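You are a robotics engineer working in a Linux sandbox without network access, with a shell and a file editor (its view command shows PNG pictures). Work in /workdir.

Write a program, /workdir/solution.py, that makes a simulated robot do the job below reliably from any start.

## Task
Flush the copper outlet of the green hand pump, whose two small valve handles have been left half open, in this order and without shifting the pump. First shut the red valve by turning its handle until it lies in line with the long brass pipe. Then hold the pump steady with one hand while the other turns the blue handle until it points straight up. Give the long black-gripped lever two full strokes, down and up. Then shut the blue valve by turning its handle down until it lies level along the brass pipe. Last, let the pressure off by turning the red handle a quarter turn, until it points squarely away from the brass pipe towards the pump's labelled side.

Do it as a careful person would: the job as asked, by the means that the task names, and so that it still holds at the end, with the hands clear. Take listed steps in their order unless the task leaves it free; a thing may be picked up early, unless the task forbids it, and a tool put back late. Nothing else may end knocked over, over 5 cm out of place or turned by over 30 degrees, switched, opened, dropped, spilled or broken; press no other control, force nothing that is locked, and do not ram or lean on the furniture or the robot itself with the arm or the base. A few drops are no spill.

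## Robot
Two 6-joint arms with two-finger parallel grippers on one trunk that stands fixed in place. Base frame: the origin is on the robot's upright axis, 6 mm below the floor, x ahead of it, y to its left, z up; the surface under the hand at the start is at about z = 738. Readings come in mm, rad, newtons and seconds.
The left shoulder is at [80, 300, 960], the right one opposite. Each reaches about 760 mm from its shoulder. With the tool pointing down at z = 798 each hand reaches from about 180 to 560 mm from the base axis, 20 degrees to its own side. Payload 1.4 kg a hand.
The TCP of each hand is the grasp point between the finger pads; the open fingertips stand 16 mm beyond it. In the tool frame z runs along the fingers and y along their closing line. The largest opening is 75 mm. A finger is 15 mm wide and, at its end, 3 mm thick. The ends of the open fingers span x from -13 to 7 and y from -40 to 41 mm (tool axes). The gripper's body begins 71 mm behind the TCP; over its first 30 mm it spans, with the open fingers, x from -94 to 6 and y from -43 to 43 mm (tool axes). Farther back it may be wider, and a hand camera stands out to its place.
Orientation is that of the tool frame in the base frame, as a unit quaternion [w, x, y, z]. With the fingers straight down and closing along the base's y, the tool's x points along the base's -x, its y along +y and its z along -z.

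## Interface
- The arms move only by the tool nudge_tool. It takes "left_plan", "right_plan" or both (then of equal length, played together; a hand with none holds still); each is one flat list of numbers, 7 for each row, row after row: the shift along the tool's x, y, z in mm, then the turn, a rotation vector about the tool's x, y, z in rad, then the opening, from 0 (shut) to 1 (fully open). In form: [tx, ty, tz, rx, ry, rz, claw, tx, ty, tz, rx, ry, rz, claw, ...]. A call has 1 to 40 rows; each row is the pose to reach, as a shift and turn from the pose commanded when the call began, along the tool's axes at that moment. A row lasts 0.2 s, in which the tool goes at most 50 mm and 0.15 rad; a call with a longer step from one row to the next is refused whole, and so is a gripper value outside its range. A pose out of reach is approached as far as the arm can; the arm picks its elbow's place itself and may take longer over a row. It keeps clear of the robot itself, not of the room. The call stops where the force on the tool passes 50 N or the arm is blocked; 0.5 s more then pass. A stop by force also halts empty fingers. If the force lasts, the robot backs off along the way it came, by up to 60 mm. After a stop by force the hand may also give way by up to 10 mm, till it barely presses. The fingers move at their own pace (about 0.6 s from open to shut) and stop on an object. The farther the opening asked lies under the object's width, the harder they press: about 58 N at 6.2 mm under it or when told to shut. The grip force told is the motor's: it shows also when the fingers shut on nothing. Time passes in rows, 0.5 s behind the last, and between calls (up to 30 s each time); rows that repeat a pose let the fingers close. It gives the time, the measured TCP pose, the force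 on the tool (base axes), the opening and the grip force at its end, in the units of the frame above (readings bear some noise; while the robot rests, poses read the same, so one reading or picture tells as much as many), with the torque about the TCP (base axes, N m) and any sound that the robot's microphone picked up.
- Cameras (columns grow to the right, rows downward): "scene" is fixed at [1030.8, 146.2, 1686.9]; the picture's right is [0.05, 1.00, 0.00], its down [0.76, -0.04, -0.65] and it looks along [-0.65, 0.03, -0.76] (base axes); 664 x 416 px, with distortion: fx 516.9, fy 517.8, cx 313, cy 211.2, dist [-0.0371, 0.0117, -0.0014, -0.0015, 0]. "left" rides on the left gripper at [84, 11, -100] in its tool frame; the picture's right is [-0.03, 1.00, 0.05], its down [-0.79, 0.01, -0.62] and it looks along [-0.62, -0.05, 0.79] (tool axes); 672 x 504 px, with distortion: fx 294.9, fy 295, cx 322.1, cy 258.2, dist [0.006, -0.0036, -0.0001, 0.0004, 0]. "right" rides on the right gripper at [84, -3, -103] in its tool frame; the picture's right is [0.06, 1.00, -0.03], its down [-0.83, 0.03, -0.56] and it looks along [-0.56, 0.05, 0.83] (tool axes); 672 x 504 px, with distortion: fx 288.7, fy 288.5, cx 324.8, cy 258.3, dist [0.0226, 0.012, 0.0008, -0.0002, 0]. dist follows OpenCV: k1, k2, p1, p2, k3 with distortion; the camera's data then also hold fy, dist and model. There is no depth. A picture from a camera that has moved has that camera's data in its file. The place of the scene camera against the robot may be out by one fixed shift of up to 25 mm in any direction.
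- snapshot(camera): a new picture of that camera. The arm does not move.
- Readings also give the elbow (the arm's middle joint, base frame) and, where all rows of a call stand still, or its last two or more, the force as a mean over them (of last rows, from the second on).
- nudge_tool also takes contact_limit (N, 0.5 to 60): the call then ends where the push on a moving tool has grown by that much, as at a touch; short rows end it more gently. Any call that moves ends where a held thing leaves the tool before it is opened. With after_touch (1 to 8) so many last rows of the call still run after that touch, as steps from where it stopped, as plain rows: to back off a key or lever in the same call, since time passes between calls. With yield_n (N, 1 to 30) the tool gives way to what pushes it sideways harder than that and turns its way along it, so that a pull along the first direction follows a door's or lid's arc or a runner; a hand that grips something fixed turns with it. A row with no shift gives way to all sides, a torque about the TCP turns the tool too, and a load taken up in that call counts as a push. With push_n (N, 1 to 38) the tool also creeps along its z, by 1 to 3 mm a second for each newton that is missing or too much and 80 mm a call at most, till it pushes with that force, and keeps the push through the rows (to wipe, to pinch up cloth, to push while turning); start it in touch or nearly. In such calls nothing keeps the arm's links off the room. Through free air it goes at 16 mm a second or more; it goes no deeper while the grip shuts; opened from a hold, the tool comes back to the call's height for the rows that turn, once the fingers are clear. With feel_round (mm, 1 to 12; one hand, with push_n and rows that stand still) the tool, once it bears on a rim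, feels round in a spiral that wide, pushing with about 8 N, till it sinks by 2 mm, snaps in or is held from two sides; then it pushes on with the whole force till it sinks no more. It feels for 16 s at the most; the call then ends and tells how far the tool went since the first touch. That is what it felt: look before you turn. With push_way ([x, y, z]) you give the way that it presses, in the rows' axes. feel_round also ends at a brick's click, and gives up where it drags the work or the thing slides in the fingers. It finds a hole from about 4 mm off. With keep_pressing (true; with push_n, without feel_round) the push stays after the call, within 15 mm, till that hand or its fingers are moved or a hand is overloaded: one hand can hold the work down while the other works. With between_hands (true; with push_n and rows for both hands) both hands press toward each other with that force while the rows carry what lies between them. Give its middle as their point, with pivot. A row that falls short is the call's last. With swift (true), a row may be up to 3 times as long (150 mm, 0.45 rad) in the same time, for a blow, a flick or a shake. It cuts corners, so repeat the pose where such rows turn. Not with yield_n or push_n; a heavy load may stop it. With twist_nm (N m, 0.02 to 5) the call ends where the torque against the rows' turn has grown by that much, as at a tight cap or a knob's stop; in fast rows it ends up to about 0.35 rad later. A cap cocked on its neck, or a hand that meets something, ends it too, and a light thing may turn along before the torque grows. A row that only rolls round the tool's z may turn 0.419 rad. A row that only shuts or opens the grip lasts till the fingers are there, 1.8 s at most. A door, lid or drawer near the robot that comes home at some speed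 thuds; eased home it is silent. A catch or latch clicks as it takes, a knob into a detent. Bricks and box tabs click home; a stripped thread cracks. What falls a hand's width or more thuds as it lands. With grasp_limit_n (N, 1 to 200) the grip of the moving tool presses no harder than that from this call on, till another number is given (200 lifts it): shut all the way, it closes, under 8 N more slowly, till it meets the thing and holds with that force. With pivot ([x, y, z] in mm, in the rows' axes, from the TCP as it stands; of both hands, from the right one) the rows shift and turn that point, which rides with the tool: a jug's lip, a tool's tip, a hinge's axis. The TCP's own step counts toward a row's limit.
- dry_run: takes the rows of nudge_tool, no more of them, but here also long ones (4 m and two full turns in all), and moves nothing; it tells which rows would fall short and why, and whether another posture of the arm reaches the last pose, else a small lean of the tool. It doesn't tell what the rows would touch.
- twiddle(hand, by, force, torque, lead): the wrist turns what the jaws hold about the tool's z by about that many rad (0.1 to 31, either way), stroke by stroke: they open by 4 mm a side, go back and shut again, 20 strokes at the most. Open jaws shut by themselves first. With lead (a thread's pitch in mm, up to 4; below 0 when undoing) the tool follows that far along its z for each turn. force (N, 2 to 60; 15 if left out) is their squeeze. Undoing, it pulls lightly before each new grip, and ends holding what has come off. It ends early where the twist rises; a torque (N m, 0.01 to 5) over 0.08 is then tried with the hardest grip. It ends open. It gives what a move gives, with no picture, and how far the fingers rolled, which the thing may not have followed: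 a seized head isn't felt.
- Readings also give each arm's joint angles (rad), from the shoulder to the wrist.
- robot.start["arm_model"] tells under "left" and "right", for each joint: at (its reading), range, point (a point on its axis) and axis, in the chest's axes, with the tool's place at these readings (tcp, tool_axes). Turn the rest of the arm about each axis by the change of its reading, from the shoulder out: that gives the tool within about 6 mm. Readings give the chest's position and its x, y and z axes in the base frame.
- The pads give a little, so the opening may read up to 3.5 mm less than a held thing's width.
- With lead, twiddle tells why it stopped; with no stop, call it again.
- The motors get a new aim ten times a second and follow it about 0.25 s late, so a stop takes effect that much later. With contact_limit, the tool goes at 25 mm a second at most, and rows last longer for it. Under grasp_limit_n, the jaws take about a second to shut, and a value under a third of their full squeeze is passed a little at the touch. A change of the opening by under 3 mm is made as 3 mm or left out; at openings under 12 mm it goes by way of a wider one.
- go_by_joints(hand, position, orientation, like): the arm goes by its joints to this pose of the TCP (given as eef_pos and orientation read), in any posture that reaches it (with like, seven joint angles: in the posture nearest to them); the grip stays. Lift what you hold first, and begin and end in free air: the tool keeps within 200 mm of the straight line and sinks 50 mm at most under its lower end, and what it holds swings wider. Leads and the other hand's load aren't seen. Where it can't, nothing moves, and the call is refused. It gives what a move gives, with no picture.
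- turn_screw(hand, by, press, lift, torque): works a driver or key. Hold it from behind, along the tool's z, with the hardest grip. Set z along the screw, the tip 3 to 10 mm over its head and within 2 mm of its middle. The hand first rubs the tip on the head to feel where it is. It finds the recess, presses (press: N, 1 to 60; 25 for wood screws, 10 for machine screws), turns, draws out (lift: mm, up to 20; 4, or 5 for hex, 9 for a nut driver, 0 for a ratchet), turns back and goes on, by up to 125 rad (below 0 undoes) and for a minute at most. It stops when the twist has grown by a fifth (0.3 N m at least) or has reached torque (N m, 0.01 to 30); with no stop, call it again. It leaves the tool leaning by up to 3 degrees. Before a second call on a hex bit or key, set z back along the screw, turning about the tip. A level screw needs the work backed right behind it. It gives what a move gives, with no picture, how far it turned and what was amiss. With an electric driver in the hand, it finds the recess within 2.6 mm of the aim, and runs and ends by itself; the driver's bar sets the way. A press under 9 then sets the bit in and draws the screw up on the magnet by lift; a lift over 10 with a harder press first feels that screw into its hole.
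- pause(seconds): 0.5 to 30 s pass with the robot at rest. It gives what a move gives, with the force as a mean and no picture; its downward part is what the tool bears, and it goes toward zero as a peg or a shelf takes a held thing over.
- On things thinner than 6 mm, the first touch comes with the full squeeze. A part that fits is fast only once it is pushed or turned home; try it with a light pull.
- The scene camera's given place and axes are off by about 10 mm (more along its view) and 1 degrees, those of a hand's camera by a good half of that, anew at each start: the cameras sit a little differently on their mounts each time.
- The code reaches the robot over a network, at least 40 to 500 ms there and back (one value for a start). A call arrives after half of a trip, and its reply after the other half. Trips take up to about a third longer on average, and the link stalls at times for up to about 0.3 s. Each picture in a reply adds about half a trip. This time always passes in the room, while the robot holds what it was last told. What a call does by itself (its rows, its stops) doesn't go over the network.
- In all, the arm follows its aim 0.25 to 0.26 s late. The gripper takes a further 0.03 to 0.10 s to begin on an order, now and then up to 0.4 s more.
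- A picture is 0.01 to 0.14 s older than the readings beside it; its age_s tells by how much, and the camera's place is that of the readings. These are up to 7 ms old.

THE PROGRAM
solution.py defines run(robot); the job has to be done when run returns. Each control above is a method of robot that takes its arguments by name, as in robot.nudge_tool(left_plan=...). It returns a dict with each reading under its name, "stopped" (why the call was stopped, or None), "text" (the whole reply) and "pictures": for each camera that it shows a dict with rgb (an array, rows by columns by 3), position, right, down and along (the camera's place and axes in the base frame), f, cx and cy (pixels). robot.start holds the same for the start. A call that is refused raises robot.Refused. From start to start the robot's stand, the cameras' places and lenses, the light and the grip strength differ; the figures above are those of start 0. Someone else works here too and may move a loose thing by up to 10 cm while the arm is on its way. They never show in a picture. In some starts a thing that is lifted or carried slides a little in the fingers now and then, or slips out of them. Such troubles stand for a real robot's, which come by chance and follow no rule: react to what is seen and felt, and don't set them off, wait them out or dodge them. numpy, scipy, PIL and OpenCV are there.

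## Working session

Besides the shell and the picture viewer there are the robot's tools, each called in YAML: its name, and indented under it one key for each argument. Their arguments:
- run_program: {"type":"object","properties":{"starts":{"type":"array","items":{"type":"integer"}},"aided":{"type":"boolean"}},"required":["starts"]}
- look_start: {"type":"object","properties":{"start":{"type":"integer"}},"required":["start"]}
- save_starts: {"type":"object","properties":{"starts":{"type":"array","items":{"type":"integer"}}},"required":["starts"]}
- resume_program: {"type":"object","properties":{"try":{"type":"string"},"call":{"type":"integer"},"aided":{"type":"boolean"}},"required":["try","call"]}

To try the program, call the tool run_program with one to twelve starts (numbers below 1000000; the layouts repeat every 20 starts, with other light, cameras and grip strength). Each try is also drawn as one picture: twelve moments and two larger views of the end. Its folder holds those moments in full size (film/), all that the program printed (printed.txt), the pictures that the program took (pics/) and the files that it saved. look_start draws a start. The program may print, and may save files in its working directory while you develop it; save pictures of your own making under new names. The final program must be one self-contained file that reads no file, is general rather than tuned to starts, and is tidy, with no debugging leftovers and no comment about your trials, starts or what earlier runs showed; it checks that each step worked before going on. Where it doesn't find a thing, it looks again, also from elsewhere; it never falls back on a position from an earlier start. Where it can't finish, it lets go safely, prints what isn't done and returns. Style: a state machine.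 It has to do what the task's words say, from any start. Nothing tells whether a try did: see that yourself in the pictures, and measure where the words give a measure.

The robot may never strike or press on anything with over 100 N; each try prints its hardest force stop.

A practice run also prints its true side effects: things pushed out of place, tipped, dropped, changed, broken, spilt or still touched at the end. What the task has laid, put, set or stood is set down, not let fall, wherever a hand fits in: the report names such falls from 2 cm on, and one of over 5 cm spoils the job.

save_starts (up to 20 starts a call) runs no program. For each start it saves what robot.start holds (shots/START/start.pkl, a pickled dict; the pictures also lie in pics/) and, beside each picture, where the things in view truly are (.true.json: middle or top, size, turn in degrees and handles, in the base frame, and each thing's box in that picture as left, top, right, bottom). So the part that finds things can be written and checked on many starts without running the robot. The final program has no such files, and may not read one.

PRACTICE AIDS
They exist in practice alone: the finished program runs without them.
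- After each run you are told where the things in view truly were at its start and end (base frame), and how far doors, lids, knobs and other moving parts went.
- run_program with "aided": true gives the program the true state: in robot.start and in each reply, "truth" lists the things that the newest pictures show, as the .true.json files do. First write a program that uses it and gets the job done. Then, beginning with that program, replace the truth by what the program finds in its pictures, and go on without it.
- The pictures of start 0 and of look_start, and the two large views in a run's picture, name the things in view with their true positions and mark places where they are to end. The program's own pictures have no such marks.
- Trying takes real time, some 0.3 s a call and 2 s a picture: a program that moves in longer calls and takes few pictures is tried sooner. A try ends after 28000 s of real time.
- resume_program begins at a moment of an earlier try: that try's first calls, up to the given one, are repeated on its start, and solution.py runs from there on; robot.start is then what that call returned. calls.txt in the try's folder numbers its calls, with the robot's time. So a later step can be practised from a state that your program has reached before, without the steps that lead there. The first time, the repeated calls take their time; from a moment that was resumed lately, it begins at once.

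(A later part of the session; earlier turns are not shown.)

```bash
cd /workdir && cat src/f_rig.py src/g_grips.py
```

```text
class Rig:
    """The robot, moved and read in poses on the pump."""

    def __init__(self, robot):
        self.robot, self.belief, self.rng = robot, Belief(), np.random.default_rng(0)
        self.left, self.right = self.arms = [Arm(hand, robot.start) for hand in HANDS]
        self.angles = {"red": 45.0, "blue": 45.0, "lever": HINGES["lever"].travel}
        self.mounts = {}

    def other(self, arm):
        return self.left if arm is self.right else self.right

    def send(self, arm, commands, opening=None, speed=25, **options):
        """Command straight moves through poses in the base frame, at `speed` mm a row."""
        arm.opening = arm.opening if opening is None else opening
        poses, joints = [], arm.joints
        for first, second in zip([arm.command, *commands], commands):
            way = first.way_to(second)
            count = int(max(np.linalg.norm(way[:3]), 200 * np.linalg.norm(way[3:])) / speed) + 1
            for share in np.arange(1, count + 1) / count:
                joints, miss = arm.solve(first.moved(share * way), joints)
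                if miss > 20:
                    raise Trouble(f"the {arm.hand} arm can't reach")
                poses.append(arm.forward(joints)[0])
        for first in range(0, len(poses), 40):
            self._nudge(arm, poses[first:first + 40], options)

    def _nudge(self, arm, poses, options):
        rows = [[*Pose().way_to(arm.command.inv() @ pose), arm.opening / FULL_GAP] for pose in poses]
        before = arm.joints
        try:
            reply = self.robot.nudge_tool(**{f"{arm.hand}_plan": np.ravel(rows).tolist()}, **options)
        except self.robot.Refused as refusal:
            raise Trouble(f"a move was refused: {refusal}") from refusal
        for each in self.arms:
            each.read(reply)
        self.belief.arm_moved(arm.hand, np.abs(arm.joints - before).max())
        arm.command = arm.reading if reply["stopped"] else poses[-1]
        if reply["stopped"]:
            raise Trouble(f"the {arm.hand} arm was stopped: {reply['stopped']}")

    def go(self, arm, *goals, **options):
        self.send(arm, [self.belief.reading_for(arm, goal) for goal in goals], **options)

    def fingers(self, arm, opening, **options):
        self.send(arm, [arm.command] * 3, opening, **options)

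    def joints_for(self, arm, goal):
        return arm.solve(self.belief.reading_for(arm, goal), arm.joints)

    def reaches(self, arm, goal, spare=8):
        """Whether the arm could take up `goal` even `spare` mm farther from its shoulder."""
        outward = unit(goal.p - self.belief.pump.inv()(arm.points[1]))
        return all(self.joints_for(arm, goal.shifted(k * outward))[1] < 0.5 for k in (0, spare))

    def place(self, arm, goal, tolerance, speed=6):
        """Make a short move exactly, correcting what the joints' friction leaves over."""
        joints = self.joints_for(arm, goal)[0]
        for share in (1, 0.8, 0.8, 0.8, 0.8):
            told = arm.solve(arm.command, arm.joints)[0]
            self.send(arm, [arm.forward(told + share * (joints - arm.joints))[0]], speed=speed)
            if np.linalg.norm(arm.reading.p - arm.command.p) > 18:
                raise Trouble(f"the {arm.hand} hand met something")
            if np.linalg.norm(self.belief.tool(arm).p - goal.p) < tolerance:
                return

    def strain(self, arm, goal, wrench, opening):
        """Command the soft joints so that the tool is at `goal` while it exerts `wrench` (N, N mm)."""
        joints = self.joints_for(arm, goal)[0]
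        torques = (wrench.reshape(2, 3) @ self.belief.pump.R.T).ravel() @ arm.forward(joints)[1]
        told = np.clip(joints + torques / STIFFNESS, *arm.limits.T)
        self.send(arm, [arm.forward(told)[0]], opening, speed=10)

    def picture(self, arm):
        """A new picture from the arm's camera, without the parts that the hands cover."""
        picture = Picture(self.robot.snapshot(camera=arm.hand)["pictures"][arm.hand])
        if arm.hand not in self.mounts:
            pictures = [picture, Picture(self.robot.start["pictures"][arm.hand])]
            self.mounts[arm.hand] = find_mount(pictures, arm.reading.inv() @ picture.pose, arm.gap)
        from_tool, other = self.mounts[arm.hand].inv(), self.other(arm)
        from_other = from_tool @ self.belief.tool(arm).inv() @ self.belief.tool(other)
        for corners in hand_parts(arm.gap):
            picture.hide(from_tool(corners))
        for corners in hand_parts(other.gap) + WRIST_PARTS:
            picture.hide(from_other(corners))
        return picture

    def look(self, arm):
        """Find the pump in a new picture and learn from it. Gives the sighting, or None."""
        picture, mount = self.picture(arm), self.mounts[arm.hand]
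        camera, doubt = self.belief.expect(arm, mount)
        for reach in (0, 8, 60, 120):
            guess = search_by_area(picture, camera, doubt + spread(reach, 2), self.angles, self.rng) if reach else camera
            sighting = Sighting(picture, guess, self.angles).refine()
            way = camera.way_to(sighting.camera)
            expected = way @ np.linalg.solve(doubt + sighting.doubt, way) < 60
            if sighting.match > 0.4 and sighting.support > (130 if expected else 200):
                if not expected:
                    self.belief.pump_moved(100, 0.3)
                self.belief.learn(arm, mount, sighting)
                return sighting
        return None

    def viewpoint(self, target, distance, yaw, pitch):
        """The tool pose from which the hand's camera sees `target` (model frame) clear of the fingers."""
        R = tool_axes(yaw, pitch)
        return Pose(R, np.multiply(target, self.belief.scale) - R @ (CAMERA_PLACE + distance * CLEAR_VIEW))


# ---------------------------------------------------------------- ways of holding the handles

def pointing(yaw, pitch):
    return tool_axes(yaw, pitch)[:, 2]


def behind(pose, distance):
    return pose.shifted(-distance * pose.R[:, 2])


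class Grip:
    """The hand on a hinge's handle, from one end of its travel to the other.

    The fingers point along `first` at angle 0 and along `last` at the far end. They roll so that
    the handle lies flat between them, with the tool's x along it (`side` 1) or against it (-1).
    The tips reach `depth` mm past the handle, `radius` from the hinge.
    """

    def __init__(self, name, radius, side, first, last):
        self.name, self.hinge = name, HINGES[name]
        self.radius, self.side, self.first, self.last = radius, side, first, last

    def along(self, angle):
        return self.hinge.at(angle).R @ -Y

    def angle_of(self, along):
        return np.degrees(np.arctan2(along @ self.along(90), along @ self.along(0)))

    def _pose(self, angle, roll_angle, scale):
        z = unit(self.first + (self.last - self.first) * angle / self.hinge.travel)
        y = self.side * unit(np.cross(z, self.along(roll_angle)))
        R = np.column_stack([np.cross(y, z), y, z])
        return Pose(R, scale * (self.hinge.pivot + self.radius * self.along(angle)) - R @ self.bite)


class ValveGrip(Grip):
    """A stiff valve is squeezed and turned by the wrist, so that hardly any force acts on the pump."""

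    bite = np.array([0, 0, 7.0])        # where the handle lies in the tool frame
    step, creep, beyond = 7, 1.5, 18    # degrees: of one move, of a move that counts, past the stop at most
    gain, extra, most = 50, 350, 3000   # N mm: for each degree of lag, against the stop, at most
    entry, leaving = 36, 28             # openings on the way in and out
    overlap = 17                        # how far the fingertips stand past the handle's near side

    def pose(self, angle, scale):
        return self._pose(np.clip(angle, 0, self.hinge.travel), angle, scale)

    def opening(self, angle):
        return 0

    def holds(self, gap):
        return 8 < gap < 24

    def angle(self, tool, scale):
        along = np.cross(self.hinge.axis, tool.R[:, 1])
        return self.angle_of(along * self.side * np.sign(along @ tool.R[:, 0]))

    def wrench(self, angle, scale):
        return np.concatenate([np.zeros(3), self.hinge.axis])


class LeverGrip(Grip):
    """The lever lies loosely between the fingers, which then can't tip the pump by it."""

    bite = np.array([-7, 0, 1.0])
    step, creep, beyond = 4.5, 0.6, 4
    gain, extra, most = 130, 1000, 7000
    entry, leaving = 62, 50
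    overlap = 27

    def pose(self, angle, scale):
        return self._pose(angle, 0.45 * angle, scale)

    def opening(self, angle):
        return 33 + 4 * int(np.clip(angle / 10, 0, 3))

    def holds(self, gap):
        return gap > 25

    def angle(self, tool, scale):
        return self.angle_of(tool(self.bite) - scale * self.hinge.pivot)

    def wrench(self, angle, scale):
        return np.concatenate([self.along(angle + 90) / (scale * self.radius), np.zeros(3)])


GRIPS = {       # the roomiest first, then those that need less reach
    "red": [ValveGrip("red", 36, 1, pointing(yaw + 3, pitch + 2), pointing(yaw, pitch))
            for pitch in (58, 54, 50, 45) for yaw in (0, -8)],
    "blue": [ValveGrip("blue", 33, -1, pointing(yaw - 8, pitch + 5), pointing(yaw, pitch))
             for yaw in (0, 10, 20) for pitch in (15, 7)],
    "lever": [LeverGrip("lever", 216, 1, pointing(yaw, pitch), pointing(yaw, 8))
              for pitch in (38, 34, 31, 28, 25) for yaw in (-18, -8, -28)],
}
```

```bash
cd /workdir && cat src/h_job.py dev/harness.py
```

```text
# ---------------------------------------------------------------- the job

class State(Enum):
    FIND_PUMP = "find the pump"
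    SHUT_RED = "shut the red valve"
    OPEN_BLUE = "open the blue valve"
    STROKE = "give the lever two strokes"
    SHUT_BLUE = "shut the blue valve"
    OPEN_RED = "open the red valve"
    CLEAR_HANDS = "take the hands clear"
    RECOVER = "let go and look again"
    GIVE_UP = "give up"
    END = "end"


STEPS = (State.SHUT_RED, State.OPEN_BLUE, State.STROKE, State.SHUT_BLUE, State.OPEN_RED, State.CLEAR_HANDS)
TRIES = 4
SHUT, OPEN = 0.0, 90.0
DOWN, UP = 0.0, HINGES["lever"].travel
TOLERANCE = {"red": 4.5, "blue": 4.5, "lever": 2.0}     # degrees
LOOKOUTS = ((1120, 25, 50), (1060, 35, 58), (1140, 8, 45), (1060, 15, 35))      # height, inward yaw, pitch
VIEWS = {       # target in the model frame, distance, yaw; each hand waits at its first view
    "left": (((-50, 40, 160), 290, -5), ((-50, 20, 170), 230, -20), ((-50, 60, 160), 340, -15)),
    "right": (((-20, -40, 200), 440, 32), ((-60, -120, 180), 290, 8), ((-60, -110, 190), 330, 22)),
}


class Job:
    """The state machine. Each state's method does its work, checks it and names the next state."""

    def __init__(self, robot):
        self.rig = Rig(robot)
        self.belief, self.left, self.right = self.rig.belief, self.rig.left, self.rig.right
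        self.steps, self.lever_ends = list(STEPS), [DOWN, UP, DOWN, UP]
        self.at_pump = {}       # the hands that are close to the pump, with the opening to leave it by
        self.troubles, self.reason = 0, ""

    def run(self):
        state = State.FIND_PUMP
        while state is not State.END:
            try:
                state = getattr(self, state.name.lower())()
            except Trouble as trouble:
                self.troubles, self.reason = self.troubles + 1, str(trouble)
                print(f"Could not {state.value}: {trouble}.")
                state = State.RECOVER if self.troubles < TRIES else State.GIVE_UP

    def next_step(self):
        self.steps.pop(0)
        self.troubles = 0
        return self.steps[0] if self.steps else State.END

    # ---- states

    def find_pump(self):
        for lookout in LOOKOUTS:
            self.stand_back(lookout)
            if any([self.rig.look(arm) for arm in self.rig.arms]):
                self.measure(self.left, "red")
                self.measure(self.right, "blue", "lever")
                return self.steps[0]
        raise Trouble("no camera shows it")

    def shut_red(self):
        self.set_valve(self.left, "red", SHUT)
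        return self.next_step()

    def open_blue(self):
        self.steady_pump(self.left)
        self.set_valve(self.right, "blue", OPEN)
        self.let_go(self.left)
        return self.next_step()

    def stroke(self):
        self.measure(self.right, "lever")
        if self.lever_ends[0] == DOWN and self.rig.angles["lever"] < UP - TOLERANCE["lever"]:
            self.lever_ends.insert(0, UP)
        grip = self.take(self.left, "lever")
        while self.lever_ends:
            self.turn(self.left, grip, self.lever_ends[0])
            self.confirm(self.right, "lever", self.lever_ends[0])
            self.lever_ends.pop(0)
        self.let_go(self.left)
        return self.next_step()

    def shut_blue(self):
        self.steady_pump(self.left)
        self.set_valve(self.right, "blue", SHUT)
        self.let_go(self.left)
        return self.next_step()

    def open_red(self):
        self.set_valve(self.left, "red", OPEN)
        return self.next_step()

    def clear_hands(self):
        self.stand_back(LOOKOUTS[0])
        print("Done: the outlet is flushed, the blue valve is shut and the red valve is open.")
        return self.next_step()

    def recover(self):
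        for arm in reversed(list(self.at_pump)):
            self.let_go(arm)
        return State.FIND_PUMP

    def give_up(self):
        try:
            self.recover()
            self.stand_back(LOOKOUTS[0])
        except Trouble as trouble:
            print(f"Could not take the hands clear: {trouble}.")
        print(f"Not done: {', '.join(step.value for step in self.steps)}.")
        return State.END

    # ---- looking

    def stand_back(self, lookout):
        """Raise both hands in front of the chest, with their cameras on the table."""
        height, yaw, pitch = lookout
        for arm, side in zip(self.rig.arms, (1, -1)):
            lifted = arm.command.shifted((-30, 0, 50 if arm.command.p[2] < height - 100 else 0))
            goal = Pose(tool_axes(-side * yaw, pitch), (300, side * 210, height))
            self.rig.send(arm, [lifted, goal], FULL_GAP)

    def go_to_view(self, arm, view):
        poses = [self.rig.viewpoint(*view, pitch) for pitch in (52, 47, 42, 37)]
        goal = next((pose for pose in poses if self.rig.reaches(arm, pose)), poses[-1])
        if np.linalg.norm(self.belief.tool(arm).p - goal.p) > 15:
            self.rig.go(arm, goal, opening=FULL_GAP)

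    def measure(self, arm, *names):
        """Read the angles of these hinges from the first of the hand's views that shows them."""
        missing = set(names)
        for view in VIEWS[arm.hand]:
            self.go_to_view(arm, view)
            sighting = self.rig.look(arm)
            for name in list(missing) if sighting else ():
                angle = sighting.measure(name)
                if angle is not None:
                    self.rig.angles[name] = np.clip(angle, 0, HINGES[name].travel)
                    missing.remove(name)
            if not missing:
                return
        raise Trouble(f"the {' and '.join(sorted(missing))} handle is not to be seen")

    def confirm(self, arm, name, goal):
        self.measure(arm, name)
        short = abs(self.rig.angles[name] - goal)
        if short > TOLERANCE[name]:
            raise Trouble(f"the {name} handle stands {short:.0f} degrees short")
        self.rig.angles[name] = goal

    # ---- handling

    def approach(self, arm, pose_at, opening, leaving, overlap):
        """Bring the open fingers round a part, looking on the way; `pose_at` takes the pump's scale."""
        self.go_to_view(arm, VIEWS[arm.hand][0])
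        for _ in range(3):
            self.rig.go(arm, behind(pose_at(self.belief.scale), overlap + 60), opening=FULL_GAP, speed=18)
            if not self.rig.look(arm):
                raise Trouble("the pump is not where it was")
            if np.linalg.norm(self.belief.tool(arm).p - behind(pose_at(self.belief.scale), overlap + 60).p) < 22:
                break
        else:
            raise Trouble("the pump does not stay in place")
        self.at_pump[arm] = leaving
        self.rig.go(arm, behind(pose_at(self.belief.scale), overlap + 24), opening=opening, speed=10)
        self.rig.look(arm)
        goal = pose_at(self.belief.scale)
        if np.linalg.norm(self.belief.tool(arm).p - behind(goal, overlap + 24).p) > 22:
            raise Trouble("the pump is not where it was")
        self.rig.place(arm, behind(goal, overlap + 8), 2.5)
        self.rig.place(arm, goal, 2.0)

    def take(self, arm, name):
        """Put the fingers on a hinge's handle, in the first way that the arm reaches throughout."""
        ends = np.linspace(0, HINGES[name].travel, 3)
        grip = next((grip for grip in GRIPS[name]
                     if all(self.rig.reaches(arm, grip.pose(end, self.belief.scale)) for end in ends)), None)
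        if grip is None:
            raise Trouble(f"the {name} handle is out of reach")
        angle = self.rig.angles[name]
        self.approach(arm, lambda scale: grip.pose(angle, scale), grip.entry, grip.leaving, grip.overlap)
        self.rig.fingers(arm, grip.opening(angle), grasp_limit_n=200)
        return grip

    def turn(self, arm, grip, goal):
        """Drive the held handle against its stop at `goal`, with no more effort than that takes."""
        way, scale = 1 if goal > 0 else -1, self.belief.scale
        angle = mark = grip.angle(self.belief.tool(arm), scale)
        effort = effort_at_mark = 0.0
        self.belief.pump_moved(1.0, 0.005)
        while way * (angle - goal) < grip.beyond:
            astray = np.linalg.norm(self.belief.tool(arm).p - grip.pose(angle, scale).p)
            if not grip.holds(arm.gap) or astray > 16:
                raise Trouble(f"the fingers are not on the {grip.name} handle")
            if effort > grip.most:
                raise Trouble(f"the {grip.name} handle does not move")
            near = way * (goal - angle) < 0.7 * grip.step
            aim = angle + way * grip.step * (0.6 if near else 1)
            self.rig.strain(arm, grip.pose(aim, scale), way * effort * grip.wrench(aim, scale), grip.opening(aim))
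            angle = grip.angle(self.belief.tool(arm), scale)
            if way * (angle - mark) > grip.creep:
                mark, effort_at_mark = angle, effort
            elif near and effort > effort_at_mark + grip.extra:
                break
            effort += grip.gain * way * (aim - angle)
        self.rig.angles[grip.name] = goal

    def set_valve(self, arm, name, goal):
        self.turn(arm, self.take(arm, name), goal)
        self.let_go(arm)
        self.confirm(arm, name, goal)

    def steady_pump(self, arm):
        """Take the pump gently by the sides of its gauge's case, well away from the other hand."""
        self.approach(arm, lambda scale: behind(Pose(tool_axes(0, 25), scale * GAUGE.middle), 4), FULL_GAP, FULL_GAP, 25)
        self.rig.fingers(arm, 0, grasp_limit_n=20)
        if abs(arm.gap - self.belief.scale * np.ptp(GAUGE.corners[:, 1])) > 7:
            raise Trouble(f"the {arm.hand} hand has no hold on the pump")

    def let_go(self, arm):
        """Take the strain off, open the fingers and draw them straight back."""
        self.rig.send(arm, [arm.reading], speed=10)
        self.rig.fingers(arm, max(self.at_pump[arm], arm.opening))
        self.rig.go(arm, behind(self.belief.tool(arm), 70), speed=12)
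        del self.at_pump[arm]


def run(robot):
    Job(robot).run()


# ---- dev harness
import pickle, traceback
np.set_printoptions(precision=1, suppress=True, linewidth=220)
class Recorder:
    def __init__(s, robot): s.r=robot; s.start=robot.start; s.Refused=robot.Refused; s.log=[]; s.T={}; s.note(robot.start)
    def note(s, r):
        tr=r.get('truth')
        if tr: s.T.update({t['name']:t for t in (tr['things'] if isinstance(tr,dict) else tr)})
    def __getattr__(s, name):
        f=getattr(s.r,name)
        def call(**k):
            r=f(**k); s.note(r); c=dict(r); c.pop('truth',0)
            c['T']={n:s.T[n] for n in ('green test pump','red release valve','blue stub valve','pump lever') if n in s.T}
            s.log.append((name,k,c)); r=dict(r); r.pop('truth',0); return r
        return call
    def true(s):
        T=s.T
        if not T: return ''
        return 'TRUE r %.0f b %.0f l %.0f pump %s %s'%(T['red release valve']['now'],T['blue stub valve']['now'],36-T['pump lever']['now'],T['green test pump']['centre'],T['green test pump']['yaw'])
_run=run
def run(robot):
    global REC
    REC=Recorder(robot)
    try: _run(REC)
    except Exception: print(traceback.format_exc())
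    pickle.dump((robot.start,REC.log),open('log.pkl','wb'))
import builtins
def print(*a):
    with open('out.txt','a') as f: builtins.print(*a,file=f)
def wrap(cls,name,after):
    f=getattr(cls,name)
    def g(self,*a,**k):
        pre=self.belief.tool(a[0]) if hasattr(self,'belief') and a and isinstance(a[0],Arm) else None
        r=f(self,*a,**k); after(self,pre,r,*a,**k); return r
    setattr(cls,name,g)
def _look(self,pre,S,arm):
    T=self.belief.tool(arm); REC.log[-1][2]['est']=(T.R,T.p,self.belief.state.copy(),dict(self.angles),self.mounts[arm.hand].R,self.mounts[arm.hand].p,arm.gap)
    print('look#%d'%len(REC.log),arm.hand,'%.2f %.0f'%(S.match,S.support) if S else 'NONE',T.p-pre.p,'s %.3f'%self.belief.scale)
wrap(Rig,'look',_look)
wrap(Sighting,'measure',lambda s,pre,r,n:print('  measure',n,r if r is None else round(r,1),REC.true()))
wrap(Belief,'pump_moved',lambda s,pre,r,a,b:a>50 and print('  SURPRISE'))
wrap(Rig,'place',lambda s,pre,r,arm,G,*a:print('  place#%d'%len(REC.log),G.inv()(s.belief.tool(arm).p),arm.force))
wrap(Rig,'fingers',lambda s,pre,r,arm,o,**k:print('  fingers',o,arm.gap,pre.inv()(s.belief.tool(arm).p),REC.log[-1][2][arm.hand+'_grasp_force'],REC.true()))
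def _take(s,pre,g,arm,name):
    global G_; G_=g; print('take',name,GRIPS[name].index(g))
wrap(Job,'take',_take)
def _strain(s,pre,r,arm,goal,W,o):
    T=s.belief.tool(arm); sc=s.belief.scale; a=G_.angle(T,sc); P=G_.pose(a,sc); w=G_.wrench(a,sc); tq=np.array(REC.log[-1][2][arm.hand+'_torque'])
    print('   > %.1f %.1f u %.2f'%(G_.angle(goal,sc),a,W@w/(w@w)/1000),P.inv()(T.p),arm.gap,arm.force.round(),'tq %.2f'%(tq@G_.hinge.axis),REC.true()[5:])
wrap(Rig,'strain',_strain)
def _nud(s,pre,r,arm,*a): T=s.belief.tool(arm); REC.log[-1][2]['est']=(T.R,T.p,s.belief.state.copy(),dict(s.angles))
wrap(Rig,'_nudge',_nud)
```

```bash
cd /workdir && cat src/c_vision.py
```

```text
# ---------------------------------------------------------------- seeing the pump

MATERIALS = ("green", "brass", "copper", "red", "blue", "white", "steel", "black")
HUES = {"green": (172, 38, 0.06), "brass": (50, 17, 0.25), "copper": (24, 16, 0.25),
        "red": (0, 14, 0.35), "blue": (222, 20, 0.3)}     # hue, its width, least saturation


def ramp(value, low, high):
    return np.clip((value - low) / (high - low), 0, 1)


def spread(shift, turn):
    """The covariance of a pose that is unsure by `shift` mm and `turn` degrees."""
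    return np.diag(np.repeat([shift, np.radians(turn)], 3) ** 2)


def sample(image, pixels):
    """Bilinear values of `image` at an array of (column, row) pairs."""
    flat = pixels.reshape(-1, 2).astype(np.float32)
    padded = np.resize(flat, (-(-len(flat) // 1024), 1024, 2))
    values = cv2.remap(image, padded, None, cv2.INTER_LINEAR)
    return values.reshape(-1, *image.shape[2:])[:len(flat)].reshape(*pixels.shape[:-1], *image.shape[2:])


def hand_parts(gap):
    """The corners of the fingers and of the gripper's body, in the tool frame."""
    fingers = []
    for side in (-1, 1):
        pad, tip, root = (side * (gap / 2 + t) for t in (0, 3, 22))
        fingers.append(box((-8, 6), (pad, tip), (16,)) + box((-85, 6), (pad, root), (-58, -71)))
    return fingers + [box((-94, 6), (-45, 45), (-103, -66))]


WRIST_PARTS = [box((-100, -10), (-32, 32), (-230, -103)), box((-10, 125), (-22, 22), (-160, -105))]
CAMERA_PLACE = np.array([84.0, 0.0, -100.0])
CLEAR_VIEW = np.array([-0.37, 0.0, 0.93])       # from the camera past the fingertips


class Picture:
    """One camera picture, with how much each pixel looks like each of the pump's materials."""

    def __init__(self, data):
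        self.rgb = np.asarray(data["rgb"])
        self.focal = np.array([data["f"], data.get("fy", data["f"])])
        self.centre = np.array([data["cx"], data["cy"]])
        self.dist = np.array(data.get("dist", np.zeros(5)), float)
        axes = np.array([data["right"], data["down"], data["along"]]).T
        self.pose = Pose(Rotation.from_matrix(axes).as_matrix(), data["position"])
        self.free = np.zeros(self.rgb.shape[:2], np.float32)
        self.free[3:-3, 3:-3] = 1
        self.smooth = cv2.GaussianBlur(self.rgb.astype(np.float32), (0, 0), 0.6)
        self.looks = self._classify()

    def _classify(self):
        log = np.log(self.smooth + 10)
        light = log.mean(2)
        tint = log - light[..., None]
        usable = tint[(light > np.median(light)) & (self.rgb.max(2) < 250)]
        cast = np.zeros(3, np.float32)
        for width in (0.3, 0.15, 0.1):
            greys = usable[np.linalg.norm(usable - cast, axis=1) < width]
            cast = np.median(greys, axis=0) if len(greys) > 200 else cast
        r, g, b = np.moveaxis(tint - cast, 2, 0)
        u, v = r - (g + b) / 2, (g - b) * 0.866
        hue, saturation = np.degrees(np.arctan2(v, u)), np.hypot(u, v)
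        looks = {name: np.exp(-0.5 * (((hue - middle + 180) % 360 - 180) / width) ** 4)
                 * ramp(saturation, 0.5 * least, 1.7 * least) for name, (middle, width, least) in HUES.items()}
        grey = ramp(-saturation, -0.5, -0.25)
        light = light - np.percentile(light, 85)
        looks["white"] = grey * ramp(light, -1.7, -0.9)
        looks["steel"] = grey * ramp(light, -1.8, -1.0)
        looks["black"] = grey * ramp(-light, 0.6, 1.1)
        return np.stack([looks[name] for name in MATERIALS]).astype(np.float32)

    def project(self, points):
        """Pixels of points given in the camera's frame."""
        xy = np.clip(points[..., :2] / np.maximum(points[..., 2:], 1.0), -2, 2)
        x, y = xy[..., 0], xy[..., 1]
        k1, k2, p1, p2, k3 = self.dist
        r2 = x * x + y * y
        lens = np.minimum(r2, 2.5)
        gain = 1 + lens * (k1 + lens * (k2 + lens * k3))
        bent = np.stack([x * gain + 2 * p1 * x * y + p2 * (r2 + 2 * x * x),
                         y * gain + p1 * (r2 + 2 * y * y) + 2 * p2 * x * y], -1)
        return bent * self.focal + self.centre

    def hide(self, points):
        """Leave out the part of the picture that a convex body (camera frame) covers."""
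        if points[:, 2].max() > 0:
            hull = cv2.convexHull(self.project(points).astype(np.int32))
            cv2.fillConvexPoly(self.free, hull, 0)
            cv2.polylines(self.free, [hull], True, 0, 16)

    def look(self, materials, pixels):
        """How much the pixels of each row look like that row's material."""
        height, width = self.free.shape
        inside = np.clip(pixels, 0, (width - 1, height - 1))
        inside[..., 1] += (materials * height).reshape(-1, *[1] * (pixels.ndim - 2))
        return sample(self.looks.reshape(-1, width), inside)


class Outline:
    """The borders between materials that a camera at `camera` (model frame) should see."""

    def __init__(self, picture, camera, angles, only=None):
        poses = part_poses(angles)
        points, spans, sides, owners = [], [], [], []
        for index, (solid, pose) in enumerate(zip(PUMP, poses)):
            if only and solid.joint != only:
                continue
            eye = pose.inv()(camera.p)
            edges = solid.outline(eye)
            side = unit(np.cross(edges[:, 1], edges[:, 0] - eye))
            side *= np.sign(((edges[:, 0] - solid.middle) * side).sum(1))[:, None]
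            points.append(pose(edges[:, 0]))
            spans.append(edges[:, 1] @ pose.R.T)
            sides.append(side @ pose.R.T)
            owners.append(np.full(len(edges), index))
        points, spans, sides, owners = map(np.concatenate, (points, spans, sides, owners))
        step = sides * np.linalg.norm(points - camera.p, axis=1)[:, None] / picture.focal[0]
        rays = unit(np.vstack([points + k * step for k in (-1.5, -0.2, 0.5, 2.5)]) - camera.p)
        depths = np.array([s.hit(p.inv()(camera.p), rays @ p.R) for s, p in zip(PUMP, poses)])
        first = np.where(np.isfinite(depths.min(0)), depths.argmin(0), -1).reshape(4, -1)
        material = np.array([MATERIALS.index(s.material) for s in PUMP] + [-1])[first]
        to_camera = camera.inv()
        pixels = picture.project(to_camera(points))
        keep = ((first[1] == owners) & (material[0] == material[1]) & (material[2] != material[1])
                & (material[3] != material[1]) & (sample(picture.free, pixels) > 0.99))
        self.points, self.owners, self.pixels = points[keep], owners[keep], pixels[keep]
        self.inner, self.outer = material[1, keep], material[3, keep]
        self.joints = np.array([s.joint or "" for s in PUMP])[self.owners]
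        along = picture.project(to_camera(self.points + spans[keep])) - self.pixels
        outward = picture.project(to_camera(self.points + step[keep])) - self.pixels
        self.weights = np.minimum(np.linalg.norm(along, axis=1) / 3, 1)
        self.normals = unit(along[:, ::-1] * (1, -1) + 1e-9)
        self.normals *= np.sign((self.normals * outward).sum(1))[:, None]
        self.slack = 0.5 * picture.focal[0] / to_camera(self.points)[:, 2:]     # the model's error in pixels

    def search(self, picture, reach):
        """For each border point, the evidence of such a border at offsets along its normal."""
        offsets = np.arange(-reach - 2, reach + 2.01, 0.5)
        pixels = self.pixels[:, None] + offsets[:, None] * self.normals[:, None]
        colours = sample(picture.smooth, pixels)
        own = picture.look(self.inner, pixels)
        other = picture.look(np.maximum(self.outer, 0), pixels)
        change = colours[:, 5:-3] - colours[:, 3:-5] + 0.5 * (colours[:, 6:-2] - colours[:, 2:-6])
        brighter = change.mean(2)
        tinted = np.linalg.norm(change - brighter[..., None], axis=2)
        contrast = np.hypot(brighter, 1.5 * tinted)
        known = (self.outer >= 0)[:, None]
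        coloured = (self.inner < len(HUES))[:, None]
        fitting = own[:, :-8] * np.where(known, 0.25 + 0.75 * other[:, 8:], 1)
        fitting *= np.where(coloured, 1 - 0.9 * own[:, 8:], 1)
        fitting *= np.where((self.inner == MATERIALS.index("white"))[:, None], brighter < 0, 1)
        fitting *= np.where((self.inner == MATERIALS.index("black"))[:, None], brighter > 0, 1)
        before, here, after = contrast[:, :-2], contrast[:, 1:-1], contrast[:, 2:]
        peak = (here > before) & (here >= after) & (sample(picture.free, pixels[:, 5:-5]) > 0.99)
        fine = 0.25 * (after - before) / np.maximum(2 * here - before - after, 1e-6)
        faint = 0.15 * (colours[:, 5:-5].mean(2) + 15)
        evidence = peak * fitting[:, 1:-1] * here ** 2 / (here ** 2 + faint ** 2)
        return offsets[5:-5] + np.clip(fine, -0.25, 0.25), evidence


class Sighting:
    """The camera's pose in the model frame and the hinges' angles, fitted to one picture."""

    def __init__(self, picture, camera, angles):
        self.picture, self.camera, self.angles = picture, camera, dict(angles)
        self.match, self.support, self.doubt = 0.0, 0.0, None

    def refine(self, blurs=(8, 5, 3, 2, 1.2, 0.8)):
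        for blur in blurs:
            outline = Outline(self.picture, self.camera, self.angles)
            if len(outline.points) < 30:
                self.match = self.support = 0.0
                break
            offsets, evidence = outline.search(self.picture, np.ceil(2.5 * blur + 2))
            self._settle(outline, offsets, evidence, blur)
        return self

    def _settle(self, outline, offsets, evidence, blur):
        """Move the camera and the hinges until the outline lies on the borders found."""
        picture, points, normals = self.picture, outline.points.copy(), outline.normals
        damping = np.diag([0.02] * 3 + [1500] * 3 + [100] * 3) * blur ** 2 / 4
        for _ in range(8):
            local = self.camera.inv()(points)
            pixels = picture.project(local)
            errors = offsets - ((pixels - outline.pixels) * normals).sum(1)[:, None]
            shares = evidence * np.exp(-0.5 * (errors / np.hypot(blur, outline.slack)) ** 2)
            total = shares.sum(1)
            error = (shares * errors).sum(1) / (total + 1e-9)
            weight = outline.weights * total / (total + 0.15)
            slope = np.stack([((picture.project(local + 0.1 * axis) - pixels) * normals).sum(1) * 10
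                              for axis in (X, Y, Z)], 1) @ self.camera.R.T
            turning = [(outline.joints == name) * (np.cross(h.axis, points - h.pivot) * slope).sum(1)
                       for name, h in HINGES.items()]
            jacobian = np.column_stack([-slope, np.cross(slope, points - self.camera.p), *turning])
            normal = jacobian.T @ (weight[:, None] * jacobian)
            step = np.linalg.solve(normal + damping, jacobian.T @ (weight * error))
            self.camera = self.camera.moved(step[:6])
            for (name, hinge), turn in zip(HINGES.items(), np.degrees(step[6:])):
                self.angles[name] += turn
                points[outline.joints == name] = hinge.at(turn)(points[outline.joints == name])
        fixed = outline.joints == ""
        found, whole = ((jacobian[:, :6].T * w * fixed) @ jacobian[:, :6] for w in (weight, outline.weights))
        by_direction = np.linalg.eigvals(np.linalg.solve(whole[:3, :3] + damping[:3, :3], found[:3, :3])).real
        self.support = weight[fixed].sum()
        self.match = (self.support / max(outline.weights[fixed].sum(), 1) + by_direction.min()) / 2
        self.doubt = 9 * np.linalg.inv(found + damping[:6, :6]) + spread(0.6, 0.15)

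    def measure(self, name):
        """A hinge's angle, searched over its whole travel; None if its handle isn't plain to see."""
        results = []
        for angle in np.linspace(-0.1, 1.1, 109) * HINGES[name].travel:
            outline = Outline(self.picture, self.camera, {**self.angles, name: angle}, only=name)
            if len(outline.points):
                offsets, evidence = outline.search(self.picture, 4)
                found = (evidence * np.exp(-0.5 * (offsets / np.hypot(1, outline.slack)) ** 2)).sum(1)
                results.append((angle, outline.weights @ (found / (found + 0.15)), outline.weights.sum()))
        if sum(whole > 8 for _, _, whole in results) < 70:
            return None
        angle, found, whole = max(results, key=lambda r: r[1] - 0.25 * r[2])
        return angle if found > max(6, 0.4 * whole) else None


def surface_points(eye, angles, rng):
    """Points of the pump seen from `eye`, with their materials and weights for a match by area."""
    poses = part_poses(angles)
    aims = [rng.uniform((-110, -215, -25), (110, 215, 150), (900, 3))]
    aims += [pose(rng.uniform(s.corners.min(0), s.corners.max(0), (16, 3))) for s, pose in zip(PUMP, poses)]
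    aims = np.vstack(aims)
    rays = unit(aims - eye)
    depths = np.array([s.hit(p.inv()(eye), rays @ p.R) for s, p in zip(PUMP, poses)])
    met = np.isfinite(depths.min(0))
    names = np.array([s.material for s in PUMP])[depths.argmin(0)]
    points = np.where(met[:, None], eye + rays * np.where(met, depths.min(0), 0)[:, None], aims)
    groups = [(~met, "green", -0.8, 120)]
    groups += [(met & (names == name), name, weight, count) for name, weight, count in (
        ("green", 1.0, 130), ("white", 0.3, 30), ("brass", 0.8, 80), ("red", 0.15, 10), ("blue", 0.25, 10))]
    groups.append((met & (names == "white"), "green", -0.3, 30))
    chosen = [np.flatnonzero(mask)[rng.permutation(mask.sum())[:count]] for mask, _, _, count in groups]
    materials = np.concatenate([np.full(len(c), MATERIALS.index(g[1])) for c, g in zip(chosen, groups)])
    weights = np.concatenate([np.full(len(c), g[2] / max(len(c), 1)) for c, g in zip(chosen, groups)])
    return points[np.concatenate(chosen)], materials, weights


def search_by_area(picture, camera, doubt, angles, rng):
    """The camera pose that matches the picture's colours best; `doubt` is the covariance of `camera`."""
    mean, covariance, eye = np.zeros(6), doubt, camera.p
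    for count in (8000, 2500, 1200, 800, 600, 600, 400, 400, 400):
        points, materials, weights = surface_points(eye, angles, rng)
        tries = rng.multivariate_normal(mean, covariance, count)
        local = (points - (camera.p + tries[:, None, :3])) @ (rot(tries[:, 3:]) @ camera.R)
        pixels = picture.project(local.swapaxes(0, 1).astype(np.float32))
        scores = weights @ ((picture.look(materials, pixels) - 0.3) * sample(picture.free, pixels))
        scores -= 0.004 * (tries @ np.linalg.inv(doubt) * tries).sum(1)
        best = tries[np.argsort(-scores)[:24]]
        mean, covariance = best[:12].mean(0), 1.2 * np.cov(best.T) + 0.04 * covariance
        eye = camera.p + mean[:3]
    return camera.moved(mean)


FINGER_RIM = np.array([(6.5, 22.7, -49), (6.5, 6.5, -10.5), (6.5, 1.8, 16.1), (6.5, -1.2, 14.8),
                       (-6.7, -1.4, 12.5), (-50.9, 1.7, -35)])     # a finger's outline, from its pad


def find_mount(pictures, mount, gap):
    """Correct the camera's place on the hand by where the open fingers show in its pictures."""
    pieces = [(a + (b - a) * t, unit(b - a)) for a, b in zip(FINGER_RIM, FINGER_RIM[1:])
              for t in np.linspace(0.1, 0.9, 4 + int(np.linalg.norm(b - a) / 4))]
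    rim = np.array(pieces) + ((0, gap / 2, 0), (0, 0, 0))
    rim = np.vstack([rim, rim * (1, -1, 1)])
    points, lens = mount.inv()(rim[:, 0]), pictures[0]
    along = lens.project(points + rim[:, 1] @ mount.R) - lens.project(points)
    normals = unit(along[:, ::-1] * (1, -1))
    shift = np.zeros(3)
    for span, step, blur in ((18, 1.0, 1.5), (2, 0.2, 0.5)):
        line = np.arange(-span, span + 0.01, step)
        shifts = shift + np.stack(np.meshgrid(line, line, line[::2] * (1 if span > 5 else 2)), -1).reshape(-1, 3)
        pixels = lens.project(points - shifts[:, None])
        scores = np.zeros(len(shifts))
        for picture in pictures:
            image = cv2.GaussianBlur(picture.smooth, (0, 0), blur)
            change = sample(image, pixels + normals) - sample(image, pixels - normals)
            contrast = np.linalg.norm(change + 2 * (change - change.mean(2, keepdims=True)), axis=2)
            scores += (contrast / (contrast + 40)).mean(1) / len(pictures)
        shift = shifts[np.argmax(scores - 5e-5 * (shifts ** 2).sum(1))]
    return mount.shifted(mount.R @ shift)
```

```bash
cd /workdir && cat src/d_arm.py src/e_belief.py dev/lib.py dev/rl.py dev/clear.py dev/gr.py; ls runs; ls runs/008_start0
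```

```text
# ---------------------------------------------------------------- the arms

FULL_GAP = 75.0
STIFFNESS = 1000.0 * np.array([80, 80, 80, 10, 10, 10])     # of the joints, N mm per rad
AHEAD = np.array([600.0, 0.0, 750.0])                       # the middle of the space that both arms reach


class Arm:
    """One arm: its kinematics, its latest readings and what it was last told."""

    def __init__(self, hand, start):
        model = start["arm_model"][hand]
        chest = Pose(np.transpose(start["chest axes"]), start["chest position"])
        tool = Pose(Rotation.from_matrix(np.transpose(model["tool_axes"])).as_matrix(), model["tcp"])
        self.hand, self.rest_pose = hand, chest @ tool
        self.used = np.ptp(model["range"], axis=1) > 0
        self.rest, self.limits, points, axes = (np.array(model[key])[self.used]
                                                for key in ("at", "range", "point", "axis"))
        self.points, self.axes = chest(points), unit(axes @ chest.R.T)
        self.read(start)
        self.command, self.opening = self.reading, FULL_GAP

    def read(self, reply):
        w, x, y, z = reply[f"{self.hand}_orientation"]
        self.reading = Pose(Rotation.from_quat([x, y, z, w]).as_matrix(), reply[f"{self.hand}_eef_pos"])
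        self.joints = np.array(reply[f"{self.hand}_joint angles"])[self.used]
        self.force = np.array(reply[f"{self.hand}_ft_force"])
        self.gap = reply[f"{self.hand}_finger_gap"]

    def forward(self, joints):
        """The tool's pose at these joint angles, and how it changes with each of them."""
        moved, points, axes = Pose(), [], []
        for point, axis, turn in zip(self.points, self.axes, rot(self.axes * (joints - self.rest)[:, None])):
            points.append(moved(point))
            axes.append(moved.R @ axis)
            moved = moved @ Pose(turn, point - turn @ point)
        tool = moved @ self.rest_pose
        return tool, np.hstack([np.cross(axes, tool.p - points), axes]).T

    def solve(self, pose, joints=None):
        """The joint angles that come nearest to `pose`, and by how much (mm) they miss it."""
        joints, weights = self.rest if joints is None else joints, np.repeat([1, 100], 3)
        for _ in range(40):
            tool, jacobian = self.forward(joints)
            miss, slope = weights * tool.way_to(pose), weights[:, None] * jacobian
            for _ in range(2):
                step = np.linalg.solve(slope.T @ slope + 100 * np.eye(6), slope.T @ miss)
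                slope[:, np.where(step < 0, joints <= self.limits[:, 0], joints >= self.limits[:, 1])] = 0
            if np.abs(step).max() < 1e-4:
                break
            joints = np.clip(joints + step * min(1, 0.3 / np.abs(step).max()), *self.limits.T)
        return joints, np.linalg.norm(miss)


class Belief:
    """A Kalman filter over the pump's place, turn and size and the errors in the joint readings.

    Each joint has a lasting error and a passing one that changes as the arm moves. Poses "on the
    pump" are in the model's axes, in real millimetres.
    """

    LASTING = np.radians([1.0, 1.2, 1.2, 2.5, 2.5, 2.5])
    PASSING = np.radians([0.2, 0.3, 0.3, 0.5, 0.5, 0.5])
    PLACES = {"left": 5, "right": 17}

    def __init__(self):
        self.state = np.concatenate([AHEAD, [0, 1], np.zeros(24)])
        unsure = np.concatenate([[130, 180, 90, 0.2, 0.06], *[self.LASTING, self.PASSING] * 2])
        self.covariance = np.diag(unsure ** 2)

    @property
    def pump(self):
        return Pose(rot(Z * self.state[3]), self.state[:3])

    @property
    def scale(self):
        return self.state[4]

    def _slip(self, arm, joints):
        """Where the tool truly is, seen from where it is read to be."""
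        errors = self.state[self.PLACES[arm.hand]:][:12].reshape(2, 6).sum(0)
        return arm.forward(joints)[0].inv() @ arm.forward(joints + errors)[0]

    def tool(self, arm):
        """The tool's true pose on the pump."""
        return self.pump.inv() @ arm.reading @ self._slip(arm, arm.joints)

    def reading_for(self, arm, goal):
        """What the arm has to read for its tool to be truly at `goal` on the pump."""
        goal = self.pump @ goal
        return goal @ self._slip(arm, arm.solve(goal, arm.joints)[0]).inv()

    def arm_moved(self, hand, travel):
        kept, passing = 0.95 * np.exp(-travel / 0.5), self.PLACES[hand] + np.arange(6, 12)
        self.state[passing] *= kept
        self.covariance[passing] *= kept
        self.covariance[:, passing] *= kept
        self.covariance[passing, passing] += (1 - kept ** 2) * self.PASSING ** 2

    def pump_moved(self, shift, turn):
        self.covariance[[0, 1, 3], [0, 1, 3]] += np.square([shift, shift, turn])

    def _camera(self, arm, mount):
        camera = self.tool(arm) @ mount
        return Pose(camera.R, camera.p / self.scale)

    def _slopes(self, arm, mount):
        state, camera, columns = self.state, self._camera(arm, mount), []
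        for change in 1e-4 * np.eye(len(state)):
            self.state = state + change
            columns.append(camera.way_to(self._camera(arm, mount)) / 1e-4)
        self.state = state
        return camera, np.transpose(columns)

    def expect(self, arm, mount):
        """Where the arm's camera should be in the model frame, and the covariance of that."""
        camera, slopes = self._slopes(arm, mount)
        return camera, slopes @ self.covariance @ slopes.T

    def learn(self, arm, mount, sighting):
        before = self.state
        for _ in range(3):
            camera, slopes = self._slopes(arm, mount)
            gain = self.covariance @ slopes.T @ np.linalg.inv(slopes @ self.covariance @ slopes.T + sighting.doubt)
            self.state = before + gain @ (camera.way_to(sighting.camera) + slopes @ (self.state - before))
        self.covariance -= gain @ slopes @ self.covariance
        self.covariance = (self.covariance + self.covariance.T) / 2
import glob,pickle,json
for _f in sorted(glob.glob('/workdir/src/*.py')): exec(compile(open(_f).read(),_f,'exec'))
from tr import truth,start,pump_pose
from mont import mont,Image
np.set_printoptions(precision=2,suppress=True,linewidth=200)
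def draw(S,k=2,crop=True):
    pic=S.picture; O=Outline(pic,S.camera,S.angles)
    im=cv2.resize((pic.rgb*(0.6+0.4*pic.free[...,None])).astype(np.uint8),None,fx=k,fy=k,interpolation=cv2.INTER_CUBIC)
    if not len(O.points): return Image.fromarray(im)
    off,ev=O.search(pic,3); g=(ev*np.exp(-.5*off**2)).sum(1)
    for p,w in zip(O.pixels,g):
        x,y=np.round((p+.5)*k-.5).astype(int); im[y:y+1+(k>1),x:x+1+(k>1)]=(0,255,0) if w>.15 else (255,0,255)
    im=Image.fromarray(im)
    if crop: im=im.crop((*np.maximum(O.pixels.min(0)-15,0)*k,*np.minimum(O.pixels.max(0)+15,pic.rgb.shape[1::-1])*k))
    return im
def tool_of(r,h):
    q=r[h+'_orientation']; return Pose(Rotation.from_quat([*q[1:],q[0]]).as_matrix(),r[h+'_eef_pos'])
def sight(v):
    pic=Picture(v['d']); pic.free=v['free'].astype(np.float32); return Sighting(pic,Pose(*v['cam']),v.get('angles',dict(red=45,blue=45,lever=36)))
from lib import *
def replay(d):
    """yield (hand, arm, command pose, reply, args) per nudge"""
    st,log=pickle.load(open(glob.glob(f'/workdir/runs/{d}*/log.pkl')[0],'rb')); A={h:Arm(h,st) for h in HANDS}
    for n,k,c in log:
        if n!='nudge_tool': continue
        for h in HANDS:
            A[h].read(c)
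            if h+'_plan' in k:
                r=np.array(k[h+'_plan'][-7:]); A[h].command=A[h].command@Pose().moved(r[:6]); yield h,A[h],c,k
from lib import *; from kin import Kin
from functools import lru_cache
def surf(c,step=5):
    c=np.array(c,float); H=ConvexHull(c); P=[]
    for s in H.simplices:
        a,b,d=c[s]; n=int(max(np.linalg.norm(a-b),np.linalg.norm(a-d),np.linalg.norm(b-d))/step)+1
        P+=[a+(b-a)*i/n+(d-a)*j/n for i in range(n+1) for j in range(n+1-i)]
    P=np.vstack([c,P]); return P[np.unique((P/step*1.3).round(),axis=0,return_index=True)[1]]
@lru_cache(None)
def hand_pts(gap):
    P=[]
    for sd in(-1,1):
        y=lambda t:sd*(gap/2+t)
        mid=box((6.5,),(y(0),y(6.5)),(-10.5,))+box((-32,),(y(0),y(5)),(-10.5,))
        P+=[surf(box((-8,6.5),(y(-1),y(2)),(16,))+mid,3),surf(mid+box((-72,6.5),(y(0),y(23)),(-49,))+box((-94,6.5),(y(0),y(27)),(-60,-71)),7)]
    P+=[surf(box((-94,6),(-45,45),(-71,-103)),8),surf(rod((-44,0,-103),(-44,0,-225),31,10),12),surf(box((-100,-60),(-25,25),(-103,-215)),12),surf(rod((-20,0,-140),(90,0,-138),7,6),8),surf(rod((88,0,-118),(106,0,-148),19,8),7)]
    return np.vstack(P)
OBST=[Solid(box((-83,-77),(-170,170),(0,121)),'frontwall'),Solid(box((77,83),(-170,170),(0,121)),'backwall'),Solid(box((-82,82),(70,180),(0,123)),'deck'),Solid(box((-82,82),(-180,-140),(0,123)),'deck2'),Solid(box((31,49),(95,115),(170,255)),'piston')]+PUMP[4:]
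def clearance(R,p,gap,s,angles,skip=lambda o:False,who=False):
    """R,p: tool in the model frame (p in model units)"""
    P=hand_pts(round(gap))@R.T/s+p; best=(999,None)
    for o in OBST:
        if skip(o): continue
        Q=HINGES[o.joint].at(angles[o.joint]).inv()(P) if o.joint else P
        Q=Q[((Q-o.middle)**2).sum(1)<(o.radius+min(best[0],45))**2]
        if len(Q): best=min(best,(o.distance(Q).min(),o.material+str(o.middle.round())),key=lambda b:b[0])
    return (round(best[0]*s,1),best[1]) if who else best[0]*s
ST={i:(start(i),*pump_pose(truth(i))) for i in range(20)}
KK={h:Kin(ST[0][0],h) for h in HANDS}
def world(i,R,p): _,o,a,s=ST[i]; Rp=rot(Z*a); return o+s*Rp@p,Rp@R
def margin(h,p,R):
    """closed form: spare reach (mm) and spare wrist angle (deg)"""
    base=np.array([60,300 if h=='left' else -300,960]); w=p+R@[-44,0,-166.3]-base
    az=np.arctan2(w[1],w[0]); L=rot(-Z*az)@R; z=L[:,2]; pitch=np.arctan2(-z[2],z[0]); yaw=np.arcsin(z[1])
    r=np.array([np.hypot(*w[:2])-20-74*np.cos(pitch),w[2]+74*np.sin(pitch)]); return 516-np.linalg.norm(r)
if __name__=='__main__':
    K=KK['left']; p,R,P,A=K.fk(K.at,True); print((P-p)@R,A@R,np.linalg.norm(np.diff(P,axis=0),axis=1))
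from clear import *
import itertools
OBST+= [Solid(box((-260,-30),(-450,-255),(0,265)),'rbottle'),Solid(box((-260,-30),(215,450),(0,275)),'lbottle')]
def grip(name,a,z,r,depth,s=1,sign=1):
    H=HINGES[name]; h=H.at(a).R@-Y; x=sign*unit(h-(h@z)*z); R=np.c_[x,np.cross(z,x),z]
    return Pose(R,H.pivot+r*h-z*(16-depth)/s)
if __name__=='__main__':
    print('red: clearance at a=0,45,90 (excluding pipe), reach margins left (min / median)')
    for yaw in (-30,-20,-10,0,10,20):
        for pitch in (40,50,60,70):
            z=tool_axes(yaw,pitch)[:,2]; G=[grip('red',a,z,36,9) for a in(0,45,90)]
            m=np.array([[margin('left',*world(i,P.R,P.p)) for P in G] for i in range(20)])
            print(yaw,pitch,*[ '%.0f %s'%clearance(P.R,P.p,32,.93,dict(red=a,blue=45,lever=36),lambda o:o.joint=='red' or o is PUMP[4],True) for a,P in zip((0,45,90),G)],m.min(0).round(),(m>10).sum(0))
002_start0
003_start0
004_start10
004_start17
004_start4
004_start9
005_start0
006_start0
007_start0
008_start0
calls.txt
film
film.png
log.pkl
out.txt
pics
printed.txt
solution.py
```

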